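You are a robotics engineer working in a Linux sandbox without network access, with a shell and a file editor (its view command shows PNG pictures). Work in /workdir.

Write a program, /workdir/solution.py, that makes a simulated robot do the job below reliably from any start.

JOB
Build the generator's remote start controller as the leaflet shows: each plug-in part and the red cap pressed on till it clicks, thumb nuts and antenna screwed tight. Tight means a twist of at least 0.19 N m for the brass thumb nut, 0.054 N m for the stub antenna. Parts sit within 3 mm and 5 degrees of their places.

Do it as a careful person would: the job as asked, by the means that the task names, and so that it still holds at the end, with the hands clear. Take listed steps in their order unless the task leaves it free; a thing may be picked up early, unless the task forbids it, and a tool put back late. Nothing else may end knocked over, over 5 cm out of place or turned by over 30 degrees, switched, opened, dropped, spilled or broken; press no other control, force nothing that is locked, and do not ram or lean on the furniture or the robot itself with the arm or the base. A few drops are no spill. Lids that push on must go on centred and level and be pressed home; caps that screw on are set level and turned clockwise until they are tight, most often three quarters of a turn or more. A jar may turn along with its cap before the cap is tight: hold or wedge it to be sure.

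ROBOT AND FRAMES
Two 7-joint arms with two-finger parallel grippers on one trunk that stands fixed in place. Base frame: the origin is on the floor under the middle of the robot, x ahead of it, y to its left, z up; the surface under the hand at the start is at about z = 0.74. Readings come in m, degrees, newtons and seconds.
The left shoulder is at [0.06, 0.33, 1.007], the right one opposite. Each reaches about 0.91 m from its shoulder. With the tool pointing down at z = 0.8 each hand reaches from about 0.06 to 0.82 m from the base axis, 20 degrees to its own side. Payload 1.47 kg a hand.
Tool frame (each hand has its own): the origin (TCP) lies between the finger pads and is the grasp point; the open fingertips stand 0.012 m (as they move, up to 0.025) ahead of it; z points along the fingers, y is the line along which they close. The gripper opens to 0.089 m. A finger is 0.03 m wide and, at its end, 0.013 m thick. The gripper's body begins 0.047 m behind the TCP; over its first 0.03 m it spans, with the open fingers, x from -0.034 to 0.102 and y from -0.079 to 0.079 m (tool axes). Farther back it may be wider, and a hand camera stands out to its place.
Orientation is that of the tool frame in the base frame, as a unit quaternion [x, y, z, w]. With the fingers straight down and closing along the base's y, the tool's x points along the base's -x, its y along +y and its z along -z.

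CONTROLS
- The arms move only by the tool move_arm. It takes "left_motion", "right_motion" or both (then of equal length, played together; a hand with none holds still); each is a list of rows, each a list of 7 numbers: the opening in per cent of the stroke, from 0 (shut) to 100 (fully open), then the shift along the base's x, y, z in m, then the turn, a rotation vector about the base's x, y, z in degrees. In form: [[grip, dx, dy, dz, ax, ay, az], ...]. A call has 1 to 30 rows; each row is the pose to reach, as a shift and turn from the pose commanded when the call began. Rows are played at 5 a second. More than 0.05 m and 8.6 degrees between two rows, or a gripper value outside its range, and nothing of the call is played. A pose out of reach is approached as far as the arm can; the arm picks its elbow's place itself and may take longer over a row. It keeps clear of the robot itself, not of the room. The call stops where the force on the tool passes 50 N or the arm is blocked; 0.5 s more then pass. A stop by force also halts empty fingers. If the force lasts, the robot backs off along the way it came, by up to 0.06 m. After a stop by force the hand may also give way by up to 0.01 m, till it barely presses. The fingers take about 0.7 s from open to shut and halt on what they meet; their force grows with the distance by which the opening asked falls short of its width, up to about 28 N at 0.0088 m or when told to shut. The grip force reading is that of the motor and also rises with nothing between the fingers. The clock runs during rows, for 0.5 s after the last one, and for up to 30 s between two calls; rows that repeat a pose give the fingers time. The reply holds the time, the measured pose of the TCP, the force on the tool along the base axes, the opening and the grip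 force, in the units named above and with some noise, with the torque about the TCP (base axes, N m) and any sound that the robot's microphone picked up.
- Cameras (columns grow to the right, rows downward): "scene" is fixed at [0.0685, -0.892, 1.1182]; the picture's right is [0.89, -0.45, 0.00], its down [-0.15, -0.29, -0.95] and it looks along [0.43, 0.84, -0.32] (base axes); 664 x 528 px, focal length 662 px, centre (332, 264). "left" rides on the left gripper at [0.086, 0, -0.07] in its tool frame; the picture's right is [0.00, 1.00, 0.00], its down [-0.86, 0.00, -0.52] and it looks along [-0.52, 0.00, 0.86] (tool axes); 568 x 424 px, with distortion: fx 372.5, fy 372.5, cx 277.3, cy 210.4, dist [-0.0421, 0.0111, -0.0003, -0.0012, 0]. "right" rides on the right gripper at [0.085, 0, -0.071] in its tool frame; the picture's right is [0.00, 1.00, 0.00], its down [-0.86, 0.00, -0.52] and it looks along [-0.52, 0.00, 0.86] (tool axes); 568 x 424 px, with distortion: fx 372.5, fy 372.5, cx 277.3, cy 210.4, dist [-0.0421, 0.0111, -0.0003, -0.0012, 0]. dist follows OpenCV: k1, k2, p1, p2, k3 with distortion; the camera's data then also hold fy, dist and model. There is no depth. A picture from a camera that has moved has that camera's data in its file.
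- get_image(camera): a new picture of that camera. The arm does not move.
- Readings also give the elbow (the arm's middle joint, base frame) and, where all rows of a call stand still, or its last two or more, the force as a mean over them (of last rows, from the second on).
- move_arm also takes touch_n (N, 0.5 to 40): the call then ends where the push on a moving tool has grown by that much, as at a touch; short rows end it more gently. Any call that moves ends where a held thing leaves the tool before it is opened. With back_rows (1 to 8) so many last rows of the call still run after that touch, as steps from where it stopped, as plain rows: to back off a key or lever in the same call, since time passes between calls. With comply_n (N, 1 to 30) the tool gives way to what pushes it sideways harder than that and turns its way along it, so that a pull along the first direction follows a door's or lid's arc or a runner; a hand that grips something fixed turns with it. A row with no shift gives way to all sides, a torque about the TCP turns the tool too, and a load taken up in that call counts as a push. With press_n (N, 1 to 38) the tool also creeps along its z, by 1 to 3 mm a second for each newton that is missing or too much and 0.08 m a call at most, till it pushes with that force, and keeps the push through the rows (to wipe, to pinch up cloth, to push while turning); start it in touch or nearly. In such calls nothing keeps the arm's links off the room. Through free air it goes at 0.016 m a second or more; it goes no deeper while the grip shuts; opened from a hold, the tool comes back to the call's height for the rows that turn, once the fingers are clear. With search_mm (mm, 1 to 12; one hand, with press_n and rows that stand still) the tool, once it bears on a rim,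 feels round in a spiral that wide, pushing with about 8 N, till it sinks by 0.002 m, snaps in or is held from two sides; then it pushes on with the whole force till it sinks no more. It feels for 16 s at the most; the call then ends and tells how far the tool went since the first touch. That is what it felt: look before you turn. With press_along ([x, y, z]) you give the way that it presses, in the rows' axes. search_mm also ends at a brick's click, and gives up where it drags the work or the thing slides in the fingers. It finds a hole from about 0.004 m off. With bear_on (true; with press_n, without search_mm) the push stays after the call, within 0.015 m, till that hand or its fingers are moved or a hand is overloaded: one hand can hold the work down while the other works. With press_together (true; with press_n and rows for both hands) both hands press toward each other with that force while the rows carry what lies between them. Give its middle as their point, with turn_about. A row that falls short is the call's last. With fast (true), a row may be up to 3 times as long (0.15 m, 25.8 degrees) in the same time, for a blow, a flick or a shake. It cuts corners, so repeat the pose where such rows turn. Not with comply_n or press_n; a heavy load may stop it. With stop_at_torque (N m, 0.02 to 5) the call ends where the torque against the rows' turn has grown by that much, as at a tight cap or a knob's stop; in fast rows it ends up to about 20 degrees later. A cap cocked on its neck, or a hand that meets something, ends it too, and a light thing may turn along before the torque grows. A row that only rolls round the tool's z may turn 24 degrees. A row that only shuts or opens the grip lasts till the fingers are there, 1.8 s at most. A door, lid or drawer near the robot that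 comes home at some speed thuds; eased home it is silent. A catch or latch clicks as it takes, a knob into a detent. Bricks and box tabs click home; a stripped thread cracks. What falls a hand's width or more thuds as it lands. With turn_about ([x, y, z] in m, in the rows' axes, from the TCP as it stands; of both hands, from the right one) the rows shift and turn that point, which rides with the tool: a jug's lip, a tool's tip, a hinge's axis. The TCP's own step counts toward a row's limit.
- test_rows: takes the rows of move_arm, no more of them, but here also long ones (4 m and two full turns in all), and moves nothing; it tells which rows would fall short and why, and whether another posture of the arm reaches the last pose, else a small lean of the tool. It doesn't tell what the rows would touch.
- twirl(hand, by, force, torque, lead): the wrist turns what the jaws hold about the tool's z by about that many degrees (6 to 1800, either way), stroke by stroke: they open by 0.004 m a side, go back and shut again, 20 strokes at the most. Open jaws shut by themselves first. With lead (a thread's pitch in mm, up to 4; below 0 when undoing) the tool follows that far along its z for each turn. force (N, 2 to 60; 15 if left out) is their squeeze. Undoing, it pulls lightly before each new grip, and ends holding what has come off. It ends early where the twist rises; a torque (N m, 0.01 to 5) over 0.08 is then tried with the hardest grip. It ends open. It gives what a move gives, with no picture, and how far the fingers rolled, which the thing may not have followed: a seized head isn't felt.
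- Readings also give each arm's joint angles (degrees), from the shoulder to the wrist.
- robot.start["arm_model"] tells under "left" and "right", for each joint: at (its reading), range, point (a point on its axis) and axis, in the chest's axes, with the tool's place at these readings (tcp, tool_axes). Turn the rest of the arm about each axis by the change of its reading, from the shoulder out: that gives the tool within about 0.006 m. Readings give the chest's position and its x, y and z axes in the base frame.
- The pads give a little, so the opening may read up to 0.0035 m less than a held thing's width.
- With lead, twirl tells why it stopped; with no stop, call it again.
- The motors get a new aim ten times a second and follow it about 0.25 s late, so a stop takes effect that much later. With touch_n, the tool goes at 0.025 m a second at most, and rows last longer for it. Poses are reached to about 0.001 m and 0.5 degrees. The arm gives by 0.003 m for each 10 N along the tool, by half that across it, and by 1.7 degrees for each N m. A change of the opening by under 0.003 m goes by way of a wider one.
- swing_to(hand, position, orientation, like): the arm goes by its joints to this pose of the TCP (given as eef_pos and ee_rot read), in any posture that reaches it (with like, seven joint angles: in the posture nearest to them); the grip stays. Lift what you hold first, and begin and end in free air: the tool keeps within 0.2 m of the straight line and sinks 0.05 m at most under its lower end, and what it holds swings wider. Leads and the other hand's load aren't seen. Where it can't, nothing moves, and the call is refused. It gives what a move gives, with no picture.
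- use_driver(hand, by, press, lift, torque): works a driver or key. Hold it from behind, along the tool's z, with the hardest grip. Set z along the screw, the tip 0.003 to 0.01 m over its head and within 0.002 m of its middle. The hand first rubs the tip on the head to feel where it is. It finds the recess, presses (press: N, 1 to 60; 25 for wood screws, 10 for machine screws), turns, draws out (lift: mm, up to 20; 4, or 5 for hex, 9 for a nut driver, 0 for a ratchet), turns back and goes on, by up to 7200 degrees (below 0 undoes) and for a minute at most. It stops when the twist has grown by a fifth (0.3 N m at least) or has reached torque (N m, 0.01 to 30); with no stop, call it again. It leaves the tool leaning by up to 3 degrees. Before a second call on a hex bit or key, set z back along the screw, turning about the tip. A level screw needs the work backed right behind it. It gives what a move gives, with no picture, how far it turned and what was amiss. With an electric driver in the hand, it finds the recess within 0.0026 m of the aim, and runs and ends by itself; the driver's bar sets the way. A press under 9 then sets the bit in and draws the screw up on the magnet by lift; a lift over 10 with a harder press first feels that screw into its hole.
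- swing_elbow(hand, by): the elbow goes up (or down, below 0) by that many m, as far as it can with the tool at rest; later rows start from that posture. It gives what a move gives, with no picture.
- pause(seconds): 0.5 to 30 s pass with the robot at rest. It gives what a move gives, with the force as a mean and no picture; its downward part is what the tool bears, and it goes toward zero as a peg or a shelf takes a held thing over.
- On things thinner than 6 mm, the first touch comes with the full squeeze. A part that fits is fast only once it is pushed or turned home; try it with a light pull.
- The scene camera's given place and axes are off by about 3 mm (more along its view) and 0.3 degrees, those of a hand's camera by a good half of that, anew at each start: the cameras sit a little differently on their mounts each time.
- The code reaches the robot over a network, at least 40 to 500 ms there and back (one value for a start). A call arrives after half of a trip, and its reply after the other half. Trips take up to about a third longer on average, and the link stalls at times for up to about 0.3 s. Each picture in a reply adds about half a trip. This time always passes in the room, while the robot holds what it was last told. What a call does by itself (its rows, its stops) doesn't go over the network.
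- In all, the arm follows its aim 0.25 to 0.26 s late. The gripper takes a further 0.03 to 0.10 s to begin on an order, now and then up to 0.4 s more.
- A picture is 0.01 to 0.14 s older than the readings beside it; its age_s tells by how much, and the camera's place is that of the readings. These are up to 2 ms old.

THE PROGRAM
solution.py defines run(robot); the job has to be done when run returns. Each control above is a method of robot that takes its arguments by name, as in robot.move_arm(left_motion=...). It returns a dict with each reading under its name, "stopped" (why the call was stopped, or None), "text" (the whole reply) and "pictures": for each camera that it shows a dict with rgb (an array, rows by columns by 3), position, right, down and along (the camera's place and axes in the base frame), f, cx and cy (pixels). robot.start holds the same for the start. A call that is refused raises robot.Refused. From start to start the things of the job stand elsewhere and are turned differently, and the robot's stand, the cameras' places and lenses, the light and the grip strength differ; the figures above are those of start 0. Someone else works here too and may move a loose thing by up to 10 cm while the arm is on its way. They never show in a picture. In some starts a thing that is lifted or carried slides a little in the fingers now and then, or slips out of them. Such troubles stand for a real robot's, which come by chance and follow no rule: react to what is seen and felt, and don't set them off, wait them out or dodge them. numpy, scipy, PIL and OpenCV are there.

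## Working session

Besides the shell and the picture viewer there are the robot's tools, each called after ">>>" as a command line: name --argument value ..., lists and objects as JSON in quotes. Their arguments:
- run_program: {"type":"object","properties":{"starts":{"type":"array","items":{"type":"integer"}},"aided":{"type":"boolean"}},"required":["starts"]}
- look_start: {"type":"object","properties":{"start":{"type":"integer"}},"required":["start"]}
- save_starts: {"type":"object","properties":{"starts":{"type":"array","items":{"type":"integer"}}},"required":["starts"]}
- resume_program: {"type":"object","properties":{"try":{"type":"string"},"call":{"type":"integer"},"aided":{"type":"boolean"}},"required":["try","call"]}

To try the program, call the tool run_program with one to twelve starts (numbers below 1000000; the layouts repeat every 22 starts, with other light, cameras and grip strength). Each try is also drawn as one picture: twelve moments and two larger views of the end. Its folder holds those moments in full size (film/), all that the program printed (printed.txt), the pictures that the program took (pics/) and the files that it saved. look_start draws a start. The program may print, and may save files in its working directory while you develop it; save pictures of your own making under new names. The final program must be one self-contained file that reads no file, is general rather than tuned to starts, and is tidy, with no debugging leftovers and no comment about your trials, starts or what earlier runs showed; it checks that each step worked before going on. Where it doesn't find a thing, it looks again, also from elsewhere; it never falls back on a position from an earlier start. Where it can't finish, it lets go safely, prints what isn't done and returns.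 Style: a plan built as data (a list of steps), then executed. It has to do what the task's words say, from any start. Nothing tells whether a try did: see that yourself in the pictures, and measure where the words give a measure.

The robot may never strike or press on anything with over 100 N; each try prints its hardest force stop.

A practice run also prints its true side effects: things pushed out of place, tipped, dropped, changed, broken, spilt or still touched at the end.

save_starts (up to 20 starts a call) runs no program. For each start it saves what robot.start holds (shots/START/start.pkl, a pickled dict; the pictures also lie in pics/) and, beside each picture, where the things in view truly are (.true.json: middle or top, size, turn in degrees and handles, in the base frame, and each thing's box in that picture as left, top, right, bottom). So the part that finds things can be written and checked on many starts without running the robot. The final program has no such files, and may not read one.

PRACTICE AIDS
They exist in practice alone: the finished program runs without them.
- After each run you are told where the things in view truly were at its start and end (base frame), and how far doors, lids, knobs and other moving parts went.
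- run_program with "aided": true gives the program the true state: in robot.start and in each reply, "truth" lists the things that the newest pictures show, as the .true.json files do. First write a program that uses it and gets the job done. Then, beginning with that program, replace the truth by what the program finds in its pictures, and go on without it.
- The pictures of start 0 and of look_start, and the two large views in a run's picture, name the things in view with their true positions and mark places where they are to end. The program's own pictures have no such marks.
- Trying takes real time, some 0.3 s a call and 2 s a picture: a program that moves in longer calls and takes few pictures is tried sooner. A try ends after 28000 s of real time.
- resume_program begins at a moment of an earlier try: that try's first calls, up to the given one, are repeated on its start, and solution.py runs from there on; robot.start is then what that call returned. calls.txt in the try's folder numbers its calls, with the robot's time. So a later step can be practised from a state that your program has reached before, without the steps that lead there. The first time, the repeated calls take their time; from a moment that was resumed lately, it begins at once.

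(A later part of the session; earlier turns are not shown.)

```bash
cd /workdir; cat src/n_job.py
```

```text
# ---------------------------------------------------------------- the job

# The ways in which things go on: the method that puts one on its seat, and the method that makes sure of it there.
SET_ON, PLUG_IN, SCREW_ON = ('lower_on', 'check_place'), ('press_in', 'click_home'), ('thread_on', 'screw_tight')

# torque (N m): how tight it is screwed; pitch (mm); tips (mm): how far above the seat the fingertips turn it
Thread = collections.namedtuple('Thread', 'torque pitch tips')
NUT_THREAD, ANTENNA_THREAD = Thread(0.27, 1.0, 5), Thread(0.085, 0.7, 55)

# host and seat (mm): where the thing goes; entry (mm): how far above its seat it first meets the host;
# lean (degrees): how far the tool may lean on it
Step = collections.namedtuple('Step', 'way kind host seat entry lean thread', defaults=(0, None))

PLAN = [
    Step(SET_ON, BOARD, BASE, (0, 0, POST_TOP), 19),
    *[Step(SCREW_ON, NUT, BASE, (a * BOARD_STUD, 0, POST_TOP + BOARD_TOP), 17, thread=NUT_THREAD) for a in SIDES],
    *[Step(PLUG_IN, FUSES[colour], BOARD, (x, 0, SOCKET_TOP), 11.2, 55) for colour, x in FUSE_X.items()],
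    *[Step(PLUG_IN, BLOCKS[colour], BOARD, (x, FRONT_Y, SOCKET_TOP), 8, 15) for colour, x in BLOCK_X.items()],
    *[Step(PLUG_IN, MODULES[colour], BOARD, (x, FRONT_Y, SOCKET_TOP), 7.2, 15) for colour, x in MODULE_X.items()],
    *[Step(PLUG_IN, RELAY, BOARD, (x, RELAY_Y, SOCKET_TOP), 8, 15) for x in RELAY_X],
    Step(SET_ON, COVER, BASE, (0, 0, PLATE_TOP), 21, 35),
    *[Step(SCREW_ON, NUT, BASE, (a * EAR_STUD, 0, PLATE_TOP + EAR_TOP), 17, thread=NUT_THREAD) for a in SIDES],
    Step(PLUG_IN, CAP, COVER, (*CAP_STEM, 75), 10, 10),
    Step(SCREW_ON, ANTENNA, COVER, (*ANTENNA_STUD, 72.8), 11, thread=ANTENNA_THREAD),
]


class Job(Hands):
    """Carries out the steps of the plan."""
    TRIES = 8
    THREAD = 7 * MM  # how far above its seat a thread begins
    ROLL = 23  # degrees that the wrist rolls in one row
    HOME = 2.5 * MM  # how near its seat a thing counts as on it

    def seat(self, step):
        return self.the(step.host).T @ shift(*np.multiply(step.seat, MM))

    def goals(self, step):
        """The poses in which the thing may be let go."""
        return shift(z=self.THREAD * (step.kind is NUT) + 2 * MM * step.kind.large) @ self.seat(step) @ step.kind.symmetries

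    def choose(self, kind):
        """The loose thing of a kind that is the easiest to take; it is looked for if none is known."""
        for stops in (self.SWEEP, self.SECOND_SWEEP, None):
            things = [thing for thing in self.things if thing.kind is kind and not thing.fitted]
            if things:
                return min(things, key=lambda thing: tilt_of(thing.T) / 100 + distance(thing.T, self.the(BASE).T))
            if stops:
                self.search_everywhere(stops)
        raise Trouble(f'no {kind.name} was found')

    def in_the_way(self, step):
        """The loose parts that lie where a step needs room; those of its own kind last."""
        seat = self.seat(step)
        things = [thing for thing in self.neighbours(Thing(step.kind, seat), 0.02) if thing.centre[2] > seat[2, 3] - 0.03]
        return sorted(things, key=lambda thing: thing.kind is step.kind)

    def fetch(self, step):
        """Clears the seat and takes the thing, after laying it better if need be; returns the grip."""
        for _ in range(8):
            blockers = self.in_the_way(step)
            thing = blockers[0] if blockers else self.choose(step.kind)
            self.inspect(thing)
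            if thing.kind is step.kind and len(blockers) < 2:
                grip = self.plan_direct(thing, step)
                if grip:
                    self.take(thing, grip)
                    return grip
                if thing.kind.large:
                    raise Trouble(f'the {thing.name} is out of reach')
                self.set_aside(thing, self.goals(step), step.lean)
            elif blockers:
                self.set_aside(thing)
        raise Trouble(f'the {step.kind.name} could not be laid so as to be gripped')

    def plan_direct(self, thing, step):
        if any(self.lies_on(other, thing) for other in self.neighbours(thing, 3 * MM)) and not thing.kind.large:
            return None
        grip = direct_grip(self.arms, self.terrain(thing), thing, self.goals(step), step.lean)
        return grip if grip and grip.firmness > FIRM else None

    def aim(self, step, grip):
        """Brings the load just over its seat, measuring it on the way; returns the pose that it is to take."""
        arm = grip.arm
        goal = self.seat(step) @ pose((inv(self.seat(step)) @ grip.goal)[:3, :3])
        clear = 0.065 if step.kind is COVER else max(step.entry * MM + 0.012, 0.025)
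        self.bring(arm, goal, clear + 0.012)
        for _ in range(3):
            aimed = shift(z=clear) @ goal
            arm.move(aimed @ inv(arm.hold), speed=0.08, rest=1)
            self.measure_hold(arm)
            if distance(arm.load.T, aimed) < 2.5 * MM and angle_between(arm.load.T, aimed) < 4:
                break
        arm.settle(shift(z=step.entry * MM + 0.003) @ goal @ inv(arm.hold), speed=0.06, touch_n=8 if step.kind is COVER else None)
        return goal

    def height(self, arm, goal):
        """How far the load is above a pose."""
        self.check_load(arm)
        return arm.load.T[2, 3] - goal[2, 3]

    def start(self, step, grip, depth, force):
        """Lowers the load into or over what takes it, feeling about if need be, till it is within `depth` of its seat."""
        arm, arm.clicked = grip.arm, False
        for _ in range(3):
            goal = self.aim(step, grip)
            arm.move(shift(z=-0.003) @ goal @ inv(arm.hold), speed=0.015, touch_n=3.5)
            if self.height(arm, goal) > depth and not arm.clicked:
                arm.press(force, search_mm=4)
            if self.height(arm, goal) <= depth or arm.clicked:
                return SimpleNamespace(thing=arm.load, arm=arm, goal=goal, width=arm.gap)
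            self.withdraw(arm)
        raise Trouble(f'the {step.kind.name} did not find its seat')

    def find_rise(self, placed):
        """How far a part stands above its seat, seen from where the hand is or else from two sides."""
        thing = placed.thing
        rise = self.rise(thing, placed.goal, [placed.arm.picture()])
        if rise is None:
            rise = self.rise(thing, placed.goal, self.close_views(placed.arm, thing))
        if rise is None:
            raise Lost(thing)
        thing.T = shift(z=rise) @ placed.goal
        return rise

    def lower_on(self, step, grip):
        """Lowers the board or the cover over its studs."""
        placed = self.start(step, grip, self.HOME, 10)
        self.release(grip.arm, 3 * MM)
        return placed

    def check_place(self, step, placed):
        """Makes sure that the board or the cover lies in its place."""
        thing = placed.thing
        thing.T = placed.goal
        self.inspect(thing)
        if distance(thing.T, placed.goal) > self.HOME or angle_between(thing.T, placed.goal) > 2:
            raise Misplaced(f'the {thing.name} is not in its place')

    def press_in(self, step, grip):
        """Presses a part into its socket."""
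        arm, placed = grip.arm, self.start(step, grip, step.entry * MM - self.HOME, 10)
        for force in (15, 22):
            if not arm.clicked:
                arm.press(force)
        placed.home, placed.pushed = arm.clicked and abs(self.height(arm, placed.goal)) < self.HOME, False
        self.release(arm, 2 * MM)
        return placed

    def click_home(self, step, placed):
        """Makes sure that a part has clicked home; if not, pushes it with the shut fingers."""
        for _ in range(2):
            if placed.home or self.find_rise(placed) < self.HOME and (placed.arm.clicked or placed.pushed):
                placed.thing.T = placed.goal
                return
            self.push(placed.arm, placed.thing)
            placed.pushed = True
        raise Trouble(f'the {step.kind.name} did not click')

    def push(self, arm, thing):
        """Presses on the top of a part with the shut fingers."""
        top = apply(thing.T, thing.shape.high * Z)
        tools = np.array([pose(thing.T[:3, :3] @ tool_axes(heading(yaw), 0), top + fingertip(0) * Z) for yaw in range(0, 360, 90)])
        room = self.terrain(thing).room(apply(shift(z=-0.01) @ tools, fingers_shape(0).outside), 3, FINE)
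        tool = tools[np.argmax(arm.ease(self.terrain(), tools) + room / MM - angle_between(tools, arm.tool) / 360)]
        arm.set_opening(0)
        self.approach(arm, shift(z=0.035) @ tool, tool)
        arm.move(shift(z=-0.004) @ tool, speed=0.02, touch_n=4)
        for force in (20, 35):
            arm.press(force)
            if arm.clicked:
                break
        self.withdraw(arm)
        arm.set_opening(0.05)

    def thread_on(self, step, grip):
        """Sets a nut or the antenna on its stud; the antenna is given two turns to stand by itself."""
        arm, placed = grip.arm, self.start(step, grip, self.THREAD + self.HOME, 8)
        if step.kind is ANTENNA:
            arm.tighten(720, step.thread.torque, lead=step.thread.pitch)
        self.release(arm, 2.5 * MM)
        placed.thing.T = shift(z=self.THREAD) @ placed.goal
        return placed

    def screw_tight(self, step, placed):
        """Turns a nut or the antenna down its stud till it is tight, and makes sure that it is down."""
        arm, thing, rise = placed.arm, placed.thing, self.find_rise(placed)
        tool, span = self.longest_roll(placed, step.thread.tips * MM)
        arm.set_opening(placed.width + 5 * MM)
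        self.approach(arm, shift(z=self.HOVER) @ tool, tool)
        try:
            arm.settle(shift(z=thing.shape.high[2] + rise + 0.004 - step.thread.tips * MM) @ tool)
            arm.move(tool, speed=0.025, touch_n=5)
            if distance(arm.tool, tool) > self.HOME:
                raise Trouble(f'the fingers met something on their way down to the {thing.name}')
            tight = self.run_down(placed, step.thread, tool, span, 360 * rise / MM / step.thread.pitch)
        finally:
            arm.set_opening(placed.width + 5 * MM)
            self.withdraw(arm)
        if not tight or (self.rise(thing, placed.goal, [arm.picture()]) or 0) > self.HOME:
            raise Trouble(f'the {thing.name} did not get tight')
        thing.T = placed.goal

    def longest_roll(self, placed, tips):
        """The longest clockwise roll around a part that the open fingers have room for: the tool's first pose, and the degrees."""
        arm, terrain, width = placed.arm, self.terrain(placed.thing), round(placed.width / MM)
        first = pose(tool_axes(Y, 0), placed.goal[:3, 3] + (fingertip(placed.width) + tips) * Z)
        yaws = arm.kinematics.inverse(first[None])[0][0, 6] - np.arange(-160, 161, 2)
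        tools = nudge(first, np.radians(yaws)[:, None] * np.r_[0, 0, 0, Z])
        free = terrain.room(apply(tools, finger_sweep(width, 2)), 3, FINE) > 0.9 * MM
        free &= terrain.room(apply(tools, palm_outline(width)), 1, (3,)) > 2.9 * MM
        spans = np.array([2 * np.argmin(np.r_[free[k:k + 70], False]) - 2 for k in range(len(free))])
        best = np.argmax(spans - angle_between(tools, arm.tool) / 60)
        if spans[best] < 14:
            raise Trouble(f'there is no room to turn the {placed.thing.name}')
        span = min(spans[best], self.ROLL * round(spans[best] / self.ROLL))
        return nudge(tools[best], math.radians(span - spans[best]) / 2 * np.r_[0, 0, 0, Z]), span

    def run_down(self, placed, thread, tool, span, expected):
        """Turns a part in strokes of `span` degrees from the tool's pose; tells whether it got tight."""
        arm = placed.arm
        if span > 100:
            return any(self.twist(placed, thread, tool, 1500, lead=thread.pitch) for _ in range(4))
        rolls = np.linspace(0, -math.radians(span), 1 + math.ceil(span / self.ROLL))
        angles = np.r_[rolls, rolls[-1], rolls[::-1]]
        openings = placed.width + np.where(np.arange(len(angles)) <= len(rolls), -4 * MM, 4.5 * MM)
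        repeats, due = 30 // len(angles), True
        for turned in np.arange(0, expected + 1200, span * repeats):
            if due and self.twist(placed, thread, tool, min(span, 46) - 4):
                return True
            arm.opening = openings[-1]
            arm.move(tool)
            arm.play(np.tile(angles[:, None] * np.r_[0, 0, 0, Z], (repeats, 1)), np.tile(openings, repeats), stop_at_torque=0.1)
            due = arm.stopped or turned > expected + 360
        return False

    def twist(self, placed, thread, tool, degrees, **options):
        """Turns a part from the tool's pose, which is centred on it meanwhile; tells whether it is too tight to turn at all."""
        arm = placed.arm
        for _ in range(4):
            arm.set_opening(placed.width + 4.5 * MM)
            arm.move(tool)
            rolled, closing = arm.tighten(int(degrees), thread.torque, **options), arm.tool[:3, 1]
            tool[:3, 3] += closing * (closing @ (arm.tool[:3, 3] - tool[:3, 3]))
            if not 6 < rolled < math.inf:
                return rolled <= 6
        return False

    def recover(self, trouble):
        """Gets the hands empty and clear after some trouble, and looks for what has gone missing."""
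        if isinstance(trouble, Lost):
            self.things.remove(trouble.thing)
            self.given_up.append(trouble.thing)
        for arm in self.arms:
            if arm.tool[2, 3] < self.table + 0.2:
                self.withdraw(arm)
            if arm.load:
                self.check_load(arm)
                self.put_down(arm, arm.source)
        if isinstance(trouble, Lost):
            self.search_around(np.r_[trouble.thing.centre[:2], self.table])

    def finish(self):
        """Leaves the hands empty and clear."""
        try:
            self.recover(None)
            for arm in self.arms:
                self.park(arm)
        except Trouble as trouble:
            print(f'The arms are not parked: {trouble}')

    def carry_out(self, step):
        """Does one step, and tries again after any trouble."""
        put, secure = (getattr(self, name) for name in step.way)
        trouble = placed = None
        for _ in range(self.TRIES):
            try:
                if trouble:
                    self.recover(trouble)
                placed = placed or put(step, self.fetch(step))
                secure(step, placed)
                placed.thing.fitted = True
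                return
            except Trouble as next_trouble:
                trouble, placed = next_trouble, None if isinstance(next_trouble, Misplaced) else placed
                print(f'{step.kind.name}: {trouble}')
        raise trouble


def run(robot):
    job, left = Job(robot), list(PLAN)
    try:
        job.survey()
        while left:
            job.carry_out(left[0])
            left.pop(0)
    except Trouble as trouble:
        print(f'Stopped: {trouble}. Not done: ' + ', '.join(step.kind.name for step in left))
    job.finish()
```

```bash
cd /workdir; cat src/a_geom.py src/g_kin.py src/h_arm.py src/k_station.py
```

```text
import collections
import functools
import itertools
import math
import re
from types import SimpleNamespace

import cv2
import numpy as np
from scipy import ndimage
from scipy.spatial import ConvexHull
from scipy.spatial.transform import Rotation

MM = 1e-3
X, Y, Z = np.eye(3)


# ---------------------------------------------------------------- poses

def unit(v):
    v = np.asarray(v, float)
    return v / np.maximum(np.linalg.norm(v, axis=-1, keepdims=True), 1e-12)


def rot(axis, degrees):
    return Rotation.from_rotvec(unit(axis) * math.radians(degrees)).as_matrix()


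def pose(R=None, p=(0, 0, 0)):
    T = np.eye(4)
    if R is not None:
        T[:3, :3] = R
    T[:3, 3] = p
    return T


def shift(x=0.0, y=0.0, z=0.0):
    return pose(p=(x, y, z))


def turn(axis, degrees):
    return pose(rot(axis, degrees))


def inv(T):
    return np.linalg.inv(T)


def apply(T, points):
    """Points (n x 3, or one) under a pose or under a stack of poses."""
    points = np.asarray(points)
    if points.ndim == 1:
        return T[..., :3, :3] @ points + T[..., :3, 3]
    return points @ np.swapaxes(T[..., :3, :3], -1, -2) + T[..., None, :3, 3]


def rotvec(R):
    return Rotation.from_matrix(R).as_rotvec()


def angle_between(A, B):
    """Degrees between the orientations of two poses."""
    cosine = (np.einsum('...ij,...ij->...', A[..., :3, :3], B[..., :3, :3]) - 1) / 2
    return np.degrees(np.arccos(np.clip(cosine, -1, 1)))


def distance(A, B):
    return np.linalg.norm(A[..., :3, 3] - B[..., :3, 3], axis=-1)


def tilt_of(T):
    """Degrees by which a pose's z leans from the vertical."""
    return np.degrees(np.arccos(np.clip(T[..., 2, 2], -1, 1)))


def yaw_of(T):
    return math.degrees(math.atan2(T[1, 0], T[0, 0]))


def nudge(T, step):
    """A pose shifted by step[:3] and turned about its own origin by step[3:] (outer axes)."""
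    step = np.asarray(step, float)
    out = np.array(np.broadcast_to(T, step.shape[:-1] + (4, 4)))
    spin = Rotation.from_rotvec(step[..., 3:].reshape(-1, 3)).as_matrix()
    out[..., :3, :3] = spin.reshape(step.shape[:-1] + (3, 3)) @ out[..., :3, :3]
    out[..., :3, 3] += step[..., :3]
    return out


def step_between(A, B):
    return np.r_[B[:3, 3] - A[:3, 3], rotvec(B[:3, :3] @ A[:3, :3].T)]


def align(a, b):
    """The smallest rotation that takes direction a to direction b."""
    a, b = unit(a), unit(b)
    axis = np.cross(a, b)
    if np.linalg.norm(axis) < 1e-8:
        axis = np.cross(a, X if abs(a[0]) < 0.9 else Y)
    return rot(axis, math.degrees(math.acos(np.clip(a @ b, -1, 1))))


def heading(degrees):
    return np.array([math.cos(math.radians(degrees)), math.sin(math.radians(degrees)), 0.0])

# ---------------------------------------------------------------- arm kinematics

class Kinematics:
    """One arm's forward and inverse kinematics, for many poses at once (joints in degrees)."""

    def __init__(self, model, chest):
        self.zero = np.array(model['at'], float)
        self.limits = np.array(model['range'], float)
        self.points = apply(chest, np.array(model['point'], float))
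        self.axes = unit(np.array(model['axis'], float)) @ chest[:3, :3].T
        tool_axes = Rotation.from_matrix(np.array(model['tool_axes'], float).T).as_matrix()
        self.tool = chest @ pose(tool_axes, model['tcp'])
        self.shoulder = self.points[0]
        self.cross = np.array([np.cross(np.eye(3), a) for a in self.axes])

    def forward(self, joints):
        """Tool poses, and the points and directions of the joints' axes."""
        angles = np.radians(joints - self.zero)
        T = np.tile(np.eye(4), (len(joints), 1, 1))
        points, axes = np.empty((2, len(joints), 7, 3))
        for i, K in enumerate(self.cross):
            points[:, i] = apply(T, self.points[i])
            axes[:, i] = T[:, :3, :3] @ self.axes[i]
            a = angles[:, i, None, None]
            link = np.tile(np.eye(4), (len(joints), 1, 1))
            link[:, :3, :3] += np.sin(a) * K + (1 - np.cos(a)) * (K @ K)
            link[:, :3, 3] = self.points[i] - link[:, :3, :3] @ self.points[i]
            T = T @ link
        return T @ self.tool, points, axes

    def seeds(self, targets):
        """Elbow-up postures that point the arm at the targets."""
        wrist = targets[:, :3, 3] - 0.25 * targets[:, :3, 2] - self.shoulder
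        joints = np.tile([0.0, 30, 0, 100, 0, 50, 0], (len(targets), 1))
        joints[:, 0] = np.degrees(np.arctan2(wrist[:, 1], wrist[:, 0])) * np.sign(self.axes[0, 2])
        T, _, axes = self.forward(joints)
        sine = np.einsum('ni,ni->n', np.cross(T[:, :3, 1], targets[:, :3, 1]), axes[:, 6])
        cosine = np.einsum('ni,ni->n', T[:, :3, 1], targets[:, :3, 1])
        joints[:, 6] = np.degrees(np.arctan2(sine, cosine))
        return joints

    def inverse(self, targets, start=None, rounds=40):
        """Postures for a stack of tool poses, and whether each pose is reached."""
        joints = self.seeds(targets) if start is None else np.array(np.broadcast_to(start, (len(targets), 7)), float)
        low, high = self.limits[:, 0] + 6, self.limits[:, 1] - 6
        low[3] = 36
        weight = np.array([1, 1, 0.5, 1, 1, 1, 1.0])
        for k in range(rounds):
            T, points, axes = self.forward(joints)
            spin = Rotation.from_matrix(targets[:, :3, :3] @ T[:, :3, :3].transpose(0, 2, 1)).as_rotvec()
            error = np.hstack([targets[:, :3, 3] - T[:, :3, 3], 0.25 * spin])
            J = np.concatenate([np.cross(axes, T[:, None, :3, 3] - points), 0.25 * axes], 2).transpose(0, 2, 1) * weight
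            pull = np.zeros_like(joints)
            if start is None and k < rounds - 10:
                pull[:, 2] = 0.5 * np.radians(35 - joints[:, 2])
            error_left = error - np.einsum('nij,nj->ni', J, pull)
            gram = J @ J.transpose(0, 2, 1) + 2e-4 * np.eye(6)
            step = (pull + np.einsum('nji,nj->ni', J, np.linalg.solve(gram, error_left[..., None])[..., 0])) * weight
            step *= np.minimum(1, 0.4 / np.maximum(np.abs(step).max(1, keepdims=True), 1e-9))
            joints += np.degrees(step)
            joints[:, :6] = np.clip(joints[:, :6], low[:6], high[:6])
        if start is None:
            joints[:, 6] = (joints[:, 6] + 180) % 360 - 180
        return joints, (np.linalg.norm(error, axis=1) < 1e-3) & (np.abs(joints[:, 6]) < high[6])


# ---------------------------------------------------------------- an arm

STROKE = 88.9 * MM


class Trouble(Exception):
    """Something did not go as planned."""


class Refusal(Trouble):
    """The robot would not carry out a call."""


class Arm:
    """One arm with its gripper and camera."""

    def __init__(self, robot, name):
        start = robot.start
        self.robot, self.name, self.side = robot, name, 1 if name == 'left' else -1
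        self.kinematics = Kinematics(start['arm_model'][name], pose(np.array(start['chest axes']).T, start['chest position']))
        self.camera = Camera()
        self.read(start)
        self.first_view = self.view(start)
        self.mount = inv(self.tool) @ self.first_view.stated
        self.opening = self.gap
        self.load = self.hold = self.source = None
        self.clicked = False

    def read(self, reply):
        def value(key):
            return np.array(reply[f'{self.name}_{key}'], float)
        self.tool = pose(Rotation.from_quat(value('ee_rot')).as_matrix(), value('eef_pos'))
        self.joints, self.gap = value('joint angles'), float(value('finger_gap'))
        self.force, self.torque = value('contact_force'), value('torque')
        self.stopped, self.text = reply['stopped'], reply['text']

    def call(self, control, **arguments):
        try:
            reply = getattr(self.robot, control)(**arguments)
        except self.robot.Refused as refusal:
            raise Refusal(f'{control} was refused: {refusal}') from None
        self.clicked |= bool(re.search('heard:.*(snap|click)', reply['text']))
        if control != 'get_image':
            self.read(reply)
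        return reply

    def play(self, steps, openings=None, **options):
        """Plays steps (shifts and turns from where the tool stands) as the rows of one call."""
        steps = np.asarray(steps, float)
        grips = np.clip(100 * np.broadcast_to(self.opening if openings is None else openings, len(steps)) / STROKE, 0, 100)
        rows = np.c_[grips, steps[:, :3], np.degrees(steps[:, 3:])].tolist()
        self.call('move_arm', **{f'{self.name}_motion': rows}, **{key: value for key, value in options.items() if value})

    def move(self, target, speed=0.2, rest=0, **options):
        """Moves the tool straight to a pose, and stays there for `rest` rows."""
        while True:
            step = step_between(self.tool, target)
            count = max(1, math.ceil(np.linalg.norm(step[:3]) / (0.2 * speed)), math.ceil(math.degrees(np.linalg.norm(step[3:])) / 8))
            shares = np.minimum(np.arange(1, count + rest + 1) / count, 1)
            self.play(shares[:30, None] * step, **options)
            if len(shares) <= 30 or self.stopped:
                return

    def settle(self, target, speed=0.1, **options):
        """Moves to a pose, and corrects what the arm misses it by."""
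        for _ in range(3):
            self.move(target, speed, **options)
            if self.stopped or np.linalg.norm(self.force) > 6 or distance(self.tool, target) < 0.7 * MM and angle_between(self.tool, target) < 0.4:
                return

    def press(self, force, **options):
        """Pushes the tool straight down with a force."""
        self.play(np.zeros((2 if options else 5, 6)), press_n=force, press_along=[0, 0, -1], **options)

    def tighten(self, degrees, torque, **options):
        """Turns what is between the fingers clockwise; tells after how many degrees the twist rose to the torque, if it did."""
        self.call('twirl', hand=self.name, by=degrees, force=15, torque=torque, **options)
        return float(re.search(r'rolled: *(-?[\d.]+)', self.text)[1]) if 'rose to the torque' in self.text else math.inf

    def move_by(self, offset, **options):
        self.move(shift(*offset) @ self.tool, **options)

    def set_opening(self, opening):
        self.opening = opening
        self.play(np.zeros((1, 6)))

    def swing(self, target, joints):
        self.call('swing_to', hand=self.name, position=target[:3, 3].tolist(),
                  orientation=Rotation.from_matrix(target[:3, :3]).as_quat().tolist(), like=joints.tolist())

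    def view(self, reply):
        gripper = fingers_shape(round(self.gap / MM)).solids + knuckles(self.gap / MM)
        return View(reply['pictures'][self.name], self.camera, Hull([(solid, self.tool) for solid in gripper]))

    def picture(self):
        reply = self.call('get_image', camera=self.name)
        self.tool = View(reply['pictures'][self.name], self.camera).stated @ inv(self.mount)
        return self.view(reply)

    def looking(self, point, reach, elevation, azimuth):
        """The tool's pose at which the camera looks at a point from `reach` away."""
        along = heading(azimuth) * math.cos(math.radians(elevation)) - Z * math.sin(math.radians(elevation))
        right = heading(azimuth + 90)
        return pose(np.array([right, np.cross(along, right), along]).T, point - reach * along) @ inv(self.mount)

    def spine(self, joints):
        """Points around the forearm and the wrist in each posture."""
        _, points, _ = self.kinematics.forward(joints)
        shares = np.linspace(0, 1, 9)[:, None]
        spine = np.concatenate([points[:, None, a] * (1 - shares) + points[:, None, b] * shares for a, b in ((3, 4), (4, 6))], 1)
        return (spine[:, :, None] + 0.05 * np.array([X, -X, Y, -Y, -Z])).reshape(len(joints), -1, 3)

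    def room(self, terrain, joints):
        """The clearance of the arm, the gripper and its load in each posture."""
        tools = self.kinematics.forward(joints)[0]
        parts = [self.spine(joints), apply(tools, gripper_outline(round(self.gap / MM)))]
        if self.load:
            parts.append(apply(tools @ self.hold, self.load.shape.outside[::3]))
        return terrain.room(np.concatenate(parts, 1))

    def ease(self, terrain, tools):
        """How well the arm reaches each pose and the space above it (0 at best; minus infinity: not at all)."""
        joints, reached = self.kinematics.inverse(tools)
        above, lifted = self.kinematics.inverse(shift(z=0.06) @ tools, joints, rounds=10)
        low, high = self.kinematics.limits.T
        margin = np.min([np.minimum(q - low, high - q)[:, 1:].min(1) for q in (joints, above)], 0)
        clear = terrain.room(self.spine(joints)) > 8 * MM
        return np.where(reached & lifted & clear, np.minimum(margin - 25, 0) / 25, -np.inf)

# ---------------------------------------------------------------- getting about

class Station:
    """The robot's two arms and what it knows of the table."""
    RISES = (0, 0.03, 0.06, 0.1, 0.15, 0.21)
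    SWING_ROOM = 13 * MM

    def __init__(self, robot):
        self.arms = self.left, self.right = [Arm(robot, name) for name in ('left', 'right')]
        self.table = 0.74
        self.things, self.given_up = [], []
        self.mapped = None, None

    def lying(self, *without):
        """The things that no hand holds."""
        return [thing for thing in self.things if thing not in without and all(thing is not arm.load for arm in self.arms)]

    def terrain(self, *without):
        things = self.lying(*without)
        state = [self.table] + [(thing.name, thing.T.tobytes()) for thing in things]
        if state != self.mapped[0]:
            self.mapped = state, Terrain(self.table, things)
        return self.mapped[1]

    def ladder(self, arm, T, joints):
        """The poses straight above one that the arm reaches: each with its rise and posture."""
        poses = np.array([shift(z=rise) @ T for rise in self.RISES])
        postures, reached = arm.kinematics.inverse(poses, joints, rounds=15)
        return [rung for rung, ok in zip(zip(self.RISES, poses, postures), reached) if ok] or [(0, T, joints)]

    def route(self, arm, target, joints):
        """The lowest two poses, over the tool and over the target, between which the arm swings clear."""
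        pairs = itertools.product(self.ladder(arm, arm.tool, arm.joints), self.ladder(arm, target, joints))
        for start, end in sorted(pairs, key=lambda pair: pair[0][0] + pair[1][0]):
            count = 4 + int(np.abs(end[2] - start[2]).max() / 3)
            if arm.room(self.terrain(), np.linspace(start[2], end[2], count)).min() >= self.SWING_ROOM:
                return start, end
        return None

    def approach(self, arm, target, last):
        """Brings the tool to a pose in a posture from which it can go on to the `last` pose."""
        joints = arm.kinematics.inverse(last[None])[0]
        self.travel(arm, target, arm.kinematics.inverse(target[None], joints, rounds=15)[0][0])

    def travel(self, arm, target, joints):
        """Brings the tool to a pose in free air, over whatever is in the way."""
        self.park(self.right if arm is self.left else self.left)
        route = self.route(arm, target, joints)
        if not route:
            self.park(arm)
        self.swing(arm, target, route or self.route(arm, target, joints))

    def swing(self, arm, target, route):
        if not route:
            raise Trouble('there is no clear way')
        (rise, above, _), (drop, over, posture) = route
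        if rise:
            arm.move(above)
        try:
            arm.swing(over, posture)
        except Refusal:
            self.creep(arm, posture)
        if drop and not arm.stopped:
            arm.move(target)
        if arm.stopped or distance(arm.tool, target) > 5 * MM:
            raise Trouble(f'the {arm.name} arm did not get where it was sent')

    def creep(self, arm, posture):
        """Follows the way of a swing with plain moves."""
        count = 2 + int(np.abs(posture - arm.joints).max() / 25)
        for T in arm.kinematics.forward(np.linspace(arm.joints, posture, count)[1:])[0]:
            arm.move(T)
            if arm.stopped:
                return

    def park(self, arm):
        """Takes an arm up and to its own side."""
        rest = pose(rot(Z, -20 * arm.side) @ rot(Y, 180), (0.3, 0.45 * arm.side, self.table + 0.3))
        if distance(arm.tool, rest) > 0.02:
            self.swing(arm, rest, self.route(arm, rest, arm.kinematics.inverse(rest[None])[0][0]))

    def look_from(self, arm, poses):
        """A picture from the first of the tool's poses that is clear and within reach."""
        poses = np.array(poses)
        postures, reached = arm.kinematics.inverse(poses)
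        usable = np.flatnonzero(reached & (arm.room(self.terrain(), postures) >= self.SWING_ROOM))
        if not len(usable):
            return None
        self.travel(arm, poses[usable[0]], postures[usable[0]])
        arm.play(np.zeros((1, 6)))
        return arm.picture()

    def look_at(self, arm, point, reach, elevation, azimuth):
        """A picture of a point, from as near the given direction as can be."""
        changes = itertools.product((0, -10, 10, -20, 20), (0, -15, 15, -30, 30, -50, 50), (0, 0.04, 0.08))
        changes = sorted(changes, key=lambda c: abs(c[0]) + abs(c[1]) / 2 + 300 * c[2])
        return self.look_from(arm, [arm.looking(point, reach + far, min(elevation + up, 85), azimuth + aside) for up, aside, far in changes])
```

```bash
cd /workdir; cat src/l_eyes.py src/m_hands.py
```

```text
# ---------------------------------------------------------------- finding things

class Misplaced(Trouble):
    """A thing has to be taken up again."""


class Lost(Misplaced):
    """A thing is not where it was taken to be."""

    def __init__(self, thing):
        super().__init__(f'the {thing.name} is not where it was')
        self.thing = thing


class Eyes(Station):
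    """Finds the things on the table and keeps track of them."""
    # points to look at (ahead of the base's middle, and to the arm's side), distances, elevations, and azimuths toward the other side
    SWEEP = [((-0.04, 0.2), 0.34, 62, 0), ((0.19, 0.2), 0.34, 60, 0), ((0.19, 0.42), 0.34, 60, 0), ((-0.04, 0.42), 0.34, 62, 0),
             ((0.0, 0.36), 0.34, 58, 90), ((0.2, 0.3), 0.33, 55, 70), ((0.16, 0.0), 0.28, 60, 60)]
    SECOND_SWEEP = [((-0.08, 0.1), 0.27, 70, 60), ((-0.05, 0.3), 0.27, 70, -50), ((-0.03, 0.52), 0.3, 65, -50), ((0.25, 0.5), 0.3, 60, -30),
                    ((0.3, 0.3), 0.3, 55, 10), ((0.13, 0.28), 0.27, 75, -40), ((0.28, 0.12), 0.28, 55, 30), ((0.08, 0.08), 0.26, 75, 0)]
    AROUND_BASE = [((0, 0), 0.26, 50, 0), ((0, 0), 0.25, 48, 90), ((0, 0), 0.26, 65, 165), ((0, 0), 0.27, 62, -50)]

    def the(self, kind):
        return next((thing for thing in self.things if thing.kind is kind), None)

    def missing(self):
        """The kinds of the things that have yet to be found."""
        known = collections.Counter(thing.kind for thing in self.things)
        return [kind for kind in (BOARD, COVER, *PARTS) for _ in range(kind.count - known[kind])]

    def nearest_arm(self, point):
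        return self.left if point[1] > 0 else self.right

    def on_table(self, points, inset=0.0):
        """Whether points lie over the part of the table that is in front of the leaflet or beside it."""
        x, y, _ = np.moveaxis(apply(inv(self.the(BASE).T), points), -1, 0)
        inside = (np.abs(x) < 0.6 - inset) & (y > inset - 0.155) & (y < 0.5 - inset)
        if self.the(LEAFLET):
            x, y, _ = np.moveaxis(apply(inv(self.the(LEAFLET).T), points), -1, 0)
            inside &= (y < -inset) | (np.abs(x) > 0.21 + inset)
        return inside

    def sweep(self, arm, stops):
        base = self.the(BASE).centre
        views = [self.look_at(arm, base + (ahead, aside * arm.side, 0), reach, elevation, -azimuth * arm.side)
                 for (ahead, aside), reach, elevation, azimuth in stops]
        return [view for view in views if view]

    def find_base(self):
        views = [arm.first_view for arm in self.arms]
        for arm, x, y in ((self.right, 0.47, -0.03), (self.left, 0.47, 0.15), (self.right, 0.47, -0.2), (self.left, 0.6, 0.0)):
            views += filter(None, [self.look_at(arm, np.array([x, y, self.table]), 0.42, 68, 0)])
            for camera in (self.left.camera, self.right.camera):
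                learn_colours(camera, [view for view in views if view.camera is camera])
            T, support = locate_large(BASE, [Evidence(view) for view in views], self.table, GRID[..., 0] > 0)
            if support > 0.33:
                self.things.append(Thing(BASE, T))
                return views
        raise Trouble('the base was not found')

    def find_large(self, kinds, views):
        evidence = [Evidence(view, self.lying()) for view in views]
        for kind in kinds:
            free = self.on_table(GRID) & (self.terrain().height(GRID, 5) < self.table + 2 * MM)
            T, support = locate_large(kind, evidence, self.table, free)
            if support > 0.25:
                self.things.append(Thing(kind, T))

    def find_missing(self, views, searched):
        """Looks in the pictures for the things that have yet to be found."""
        self.find_large([kind for kind in self.missing() if kind.large], views)
        for dark in (False, True):
            wanted = [kind for kind in self.missing() if not kind.large and (kind.key == 'black') == dark]
            if wanted:
                self.things += find_parts(wanted, views, self.table, self.lying(), searched & self.on_table(GRID))

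    def survey(self):
        """Finds the base, corrects the cameras by it, and finds everything else."""
        views = self.find_base()
        base = self.the(BASE)
        for arm in (self.right, self.left):
            wide, close = self.sweep(arm, self.SWEEP), self.sweep(arm, self.AROUND_BASE)
            base.T = calibrate(base.shape, base.T, close)
            balance_colours(arm.camera, base, close)
            views += wide
            base.views += close
            learn_colours(arm.camera, [view for view in views + close if view.camera is arm.camera])
        self.find_large((BOARD, COVER, LEAFLET, TRAY, PEG_BOARD), views)
        self.find_missing(views + base.views, True)
        if self.missing():
            self.search_everywhere(self.SECOND_SWEEP)

    def search_everywhere(self, stops):
        self.find_missing([view for arm in sorted(self.arms, key=lambda arm: -arm.tool[0, 3]) for view in self.sweep(arm, stops)], True)

    def search_around(self, point):
        """Looks for what is missing within a hand's length of a point."""
        arm, count = self.nearest_arm(point), len(self.missing())
        views = []
        for stops in ((0, -70), (50, -130)):
            views += filter(None, [self.look_at(arm, point, 0.31, 68, azimuth * arm.side) for azimuth in stops])
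            self.find_missing(views, np.linalg.norm(GRID[..., :2] - point[:2], axis=2) < 0.16)
            if len(self.missing()) < count:
                return

    def around(self, thing):
        """What may hide a thing."""
        hull = hull_near(thing.centre, self.lying(thing), thing.shape.radius + 0.04)
        held = [(solid, arm.tool @ arm.hold) for arm in self.arms if arm.load not in (None, thing) for solid in arm.load.shape.opaque]
        return Hull(hull.placed + held)

    def support(self, thing, views):
        found, total = edge_support(thing.shape, thing.T, views, self.around(thing))
        return found / (total + 10)

    def refit_level(self, thing, views):
        thing.T = fit_edges(thing.shape, thing.T, views, (8, 6, 4, 3, 2, 2), self.around(thing), LEVEL)

    def close_views(self, arm, thing):
        """Pictures of a thing from close by, from the two sides on which it shows best."""
        reach = 0.175 + 0.7 * thing.shape.radius
        points = apply(thing.T, thing.shape.skin.points[::1 + len(thing.shape.skin.points) // 60])
        blocking = Hull([(solid, other.T) for other in self.lying(thing) for solid in other.shape.bulk
                         if np.linalg.norm(other.centre - thing.centre) < other.shape.radius + 0.05])
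        outward = math.degrees(math.atan2(*(thing.centre - arm.kinematics.shoulder)[1::-1]))
        stops = list(itertools.product((52, 68), outward + np.arange(-120, 121, 30)))
        poses = np.array([arm.looking(thing.centre, reach, *stop) for stop in stops])
        postures, reached = arm.kinematics.inverse(poses)
        costs = np.array([3 * blocking.hides(points, (T @ arm.mount)[:3, 3], -MM).mean() + elevation / 100 + abs(azimuth - outward) / 600
                          for T, (elevation, azimuth) in zip(poses, stops)])
        costs[~reached | (arm.room(self.terrain(), postures) < self.SWING_ROOM)] = np.inf
        views = []
        while len(views) < 2 and np.isfinite(costs.min()):
            best = costs.argmin()
            views += filter(None, [self.look_from(arm, poses[[best]])])
            costs += [max(0, 80 - abs(azimuth - stops[best][1])) / 60 for _, azimuth in stops]
            costs[best] = np.inf
        return views or list(filter(None, [self.look_at(arm, thing.centre, reach + 0.06, 45, outward)]))

    def neighbours(self, thing, reach):
        """The loose parts that come within a distance of a thing, the nearest first."""
        points = apply(thing.T, thing.shape.outside[::4])
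        gaps = {other: np.linalg.norm(apply(other.T, other.shape.outside[::4])[:, None, :2] - points[:, :2], axis=2).min()
                for other in self.lying(thing) if not (other.fitted or other.kind.large) and distance(other.T, thing.T) < 0.3}
        return sorted([other for other in gaps if gaps[other] < reach], key=gaps.get)

    def refit_part(self, thing, views):
        """Measures a part afresh, and makes sure of what it is; tells whether the pictures show it."""
        evidence = [Evidence(view, self.lying(thing)) for view in views]
        under = firm_ground(self.table, self.lying())
        alike = {other.kind: other for other in self.things if other.kind.key == thing.kind.key and not (other.sure or other.kind.large)}
        fits = {kind: locate_part(kind, apply(thing.T, thing.kind.key_point), evidence, under, self.around(thing))
                for kind in [thing.kind] + [kind for kind in alike if not (kind is thing.kind or thing.sure)]}
        kind = max(fits, key=lambda kind: fits[kind].merit * fits[kind].support)
        if not plausible(fits[kind]):
            return False
        if kind is not thing.kind:
            alike[kind].become(thing.kind)
            thing.become(kind)
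        thing.T, thing.sure = fits[kind].T, fits[kind].support > 0.45
        return True

    def inspect(self, thing):
        """Measures a thing from close by, along with the parts next to it."""
        views = thing.views = self.close_views(self.nearest_arm(thing.centre), thing)
        if thing.kind.large:
            self.refit_level(thing, views)
            if self.support(thing, views) < 0.3:
                raise Lost(thing)
            return
        for other in self.neighbours(thing, 0.025):
            if not other.sure and all(view.shows(other.centre[None], None, 30)[0] for view in views):
                self.refit_part(other, views)
        if not self.refit_part(thing, views):
            raise Lost(thing)

    def still_there(self, thing, view):
        """Whether a picture shows a thing where it was measured, as far as it can show it."""
        if any(other.kind is thing.kind and distance(other.T, thing.T) < 3 * MM for other in self.given_up):
            return True
        if thing.kind.large:
            return self.support(thing, [view]) > 0.25
        fit = assess(thing.shape, thing.T, [Evidence(view, self.lying(thing))])
        return fit.area < 120 or plausible(fit, 0.15)

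    def rise(self, thing, seat, views):
        """How far some pictures show a part above its seat, or None if they do not show it there."""
        evidence, rises = [Evidence(view, self.lying(thing)) for view in views], np.arange(-1, 18, 0.5) * MM
        poses = np.array([shift(z=rise) @ seat for rise in rises])
        best = full_merit(evidence, thing.shape, poses, 2).argmax()
        return rises[best] if plausible(assess(thing.shape, poses[best], evidence)) else None

# ---------------------------------------------------------------- taking things and putting them down

class Hands(Eyes):
    """Picks things up and puts them down."""
    HOVER = 45 * MM

    def free_spots(self, thing):
        """For each arm, level places with room around them, each with its worth; the last is for both arms."""
        terrain, cover = self.terrain(thing), self.the(COVER)
        points = GRID[::5, ::5].reshape(-1, 3) + self.table * Z
        points = [points[self.on_table(points, 0.075)]]
        if self.the(TRAY):
            points.append(apply(self.the(TRAY).T, MM * np.array([(x, y, TRAY_TOP) for x in (-70, 0, 70) for y in (-39, 39)])))
        if cover and cover.fitted:
            points.append(apply(cover.T, MM * np.array([(x, y, COVER_TOP) for x in (-10, 10) for y in (-50, 50)])))
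        points, ring = np.vstack(points), np.array([heading(a) for a in range(0, 360, 30)])
        rises = [terrain.height(points[:, None] + radius * ring, 22).max(1) - points[:, 2] for radius in (0.012, 0.035, 0.06, 0.085)]
        room = -0.3 * sum(rise > 3 * MM for rise in rises) - 0.5 * (rises[1] > 0.5 * MM)
        room[rises[0] > 0.5 * MM] = -np.inf
        outs = {arm: points[:, :2] - arm.kinematics.shoulder[:2] for arm in self.arms}
        reaches = {arm: np.linalg.norm(out, axis=1) for arm, out in outs.items()}
        shared = np.argmax(0.02 * room - np.maximum(*reaches.values()))
        spots = {}
        for arm, out in outs.items():
            worth = room - 5 * np.maximum(np.abs(reaches[arm] - 0.45) - 0.05, 0) - 0.5 * np.abs(np.arctan2(out[:, 1], out[:, 0]))
            spots[arm] = []
            while len(spots[arm]) < 3 and np.isfinite(worth.max()):
                spots[arm].append((points[worth.argmax()], worth.max()))
                worth[np.linalg.norm(points - points[worth.argmax()], axis=1) < 0.07] = -np.inf
            spots[arm].append((points[shared], room[shared] - 0.3))
        return spots

    def plan_staging(self, thing, goals, most_lean):
        def safety(grip):
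            return min(grip.firmness, 1) + min(grip.slack / (3 * MM), 1) if grip else 0

        plan = functools.partial(staging_grip, self.arms, self.terrain(thing), thing, self.free_spots(thing), goals, most_lean)
        grip = plan()
        for gap in (4, 8, 13) if tilt_of(thing.T) > 135 else ():
            if safety(grip) < 1.75:
                grip = max(grip, plan(gap=gap * MM), key=safety)
        if not grip or grip.firmness < FIRM or grip.slack < 2 * MM:
            grip = max(grip, plan(rough=True), key=safety)
        return grip

    def lies_on(self, other, thing):
        points = apply(thing.T, thing.shape.outside[::2])
        return other.centre[2] > thing.centre[2] + 3 * MM and np.mean(Terrain(0.0, [other]).height(points) > points[:, 2]) > 0.08

    def set_aside(self, thing, goals=(), most_lean=0, depth=2):
        """Lays a part that has been measured on a free spot, or else the part that is in its way."""
        covered = [other for other in self.neighbours(thing, 3 * MM) if self.lies_on(other, thing)]
        grip = None if covered and depth else self.plan_staging(thing, goals, most_lean)
        if grip:
            thing.moves += 1
            self.take(thing, grip)
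            self.put_down(grip.arm, grip.goal)
            return
        in_the_way = covered or self.neighbours(thing, 0.025)
        if not (in_the_way and depth):
            raise Trouble(f'the {thing.name} cannot be gripped where it lies')
        self.inspect(in_the_way[0])
        self.set_aside(in_the_way[0], depth=depth - 1)

    def take(self, thing, grip):
        """Closes the fingers on a thing and lifts it."""
        arm, tool = grip.arm, grip.start @ grip.pose
        out = unit(Z - tool[2, 1] * tool[:3, 1])
        rise = apply(thing.T, thing.shape.corners)[:, 2].max() - apply(tool, finger_sweep(round(grip.width / MM), 2))[:, 2].min()
        near = shift(*min(rise + 4 * MM, 20 * MM) * out) @ tool
        if abs(arm.opening - grip.width - 2 * grip.slack) > MM:
            arm.set_opening(grip.width + 2 * grip.slack)
        self.approach(arm, shift(z=max(0.025, rise - 0.012)) @ near, tool)
        if not self.still_there(thing, arm.picture()):
            raise Lost(thing)
        arm.settle(near, touch_n=6 if rise > 0.03 else None)
        arm.move(tool, speed=0.025, touch_n=5)
        if distance(arm.tool, tool) > 2.5 * MM:
            raise Trouble(f'the fingers met something on their way down to the {thing.name}')
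        arm.set_opening(0)
        if not -6 * MM < arm.gap - grip.width < 3 * MM or arm.gap < 3 * MM:
            arm.set_opening(grip.width + 2 * grip.slack)
            raise Trouble(f'the fingers did not close on the {thing.name} as they should')
        arm.load, arm.hold, arm.source = thing, inv(grip.pose), grip.start
        arm.hold[:3, 3] += (inv(arm.tool) @ tool)[:3, 3] * (1, 0, 1)
        arm.move_by(self.HOVER * Z, touch_n=15)
        self.check_load(arm)
        if arm.stopped:
            self.release(arm, grip.slack)
            raise Trouble(f'the {thing.name} did not come free')

    def check_load(self, arm):
        """Makes sure that the fingers still hold their load."""
        thing = arm.load
        thing.T = arm.tool @ arm.hold
        if arm.gap < 3 * MM:
            arm.load = None
            raise Lost(thing)

    def bring(self, arm, goal, above):
        """Carries the load to some height above a pose."""
        self.approach(arm, shift(z=above) @ goal @ inv(arm.hold), goal @ inv(arm.hold))
        self.check_load(arm)

    def put_down(self, arm, goal):
        """Lowers the load till it bears, and lets go."""
        self.bring(arm, goal, 0.035)
        self.measure_hold(arm)
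        arm.move(shift(z=-0.005) @ goal @ inv(arm.hold), speed=0.02, touch_n=2)
        self.check_load(arm)
        self.release(arm, 3 * MM)

    def release(self, arm, slack):
        """Lets go of the load and lifts the fingers off it."""
        thing = arm.load
        thing.T, arm.load = arm.tool @ arm.hold, None
        arm.set_opening(arm.gap + 2 * slack)
        self.withdraw(arm)

    def withdraw(self, arm):
        arm.move_by(self.HOVER * Z, speed=0.1)

    def measure_hold(self, arm):
        """Looks where the load sits between the fingers."""
        view, thing = arm.picture(), arm.load
        self.check_load(arm)
        upward = thing.T[:3, :3] @ arm.source[2, :3]
        fit = locate_held(thing.shape, thing.T, Evidence(view, self.lying(), in_hand=True), arm.tool[:3, 1], upward)
        arm.hold, thing.T = inv(arm.tool) @ fit.T, fit.T
```

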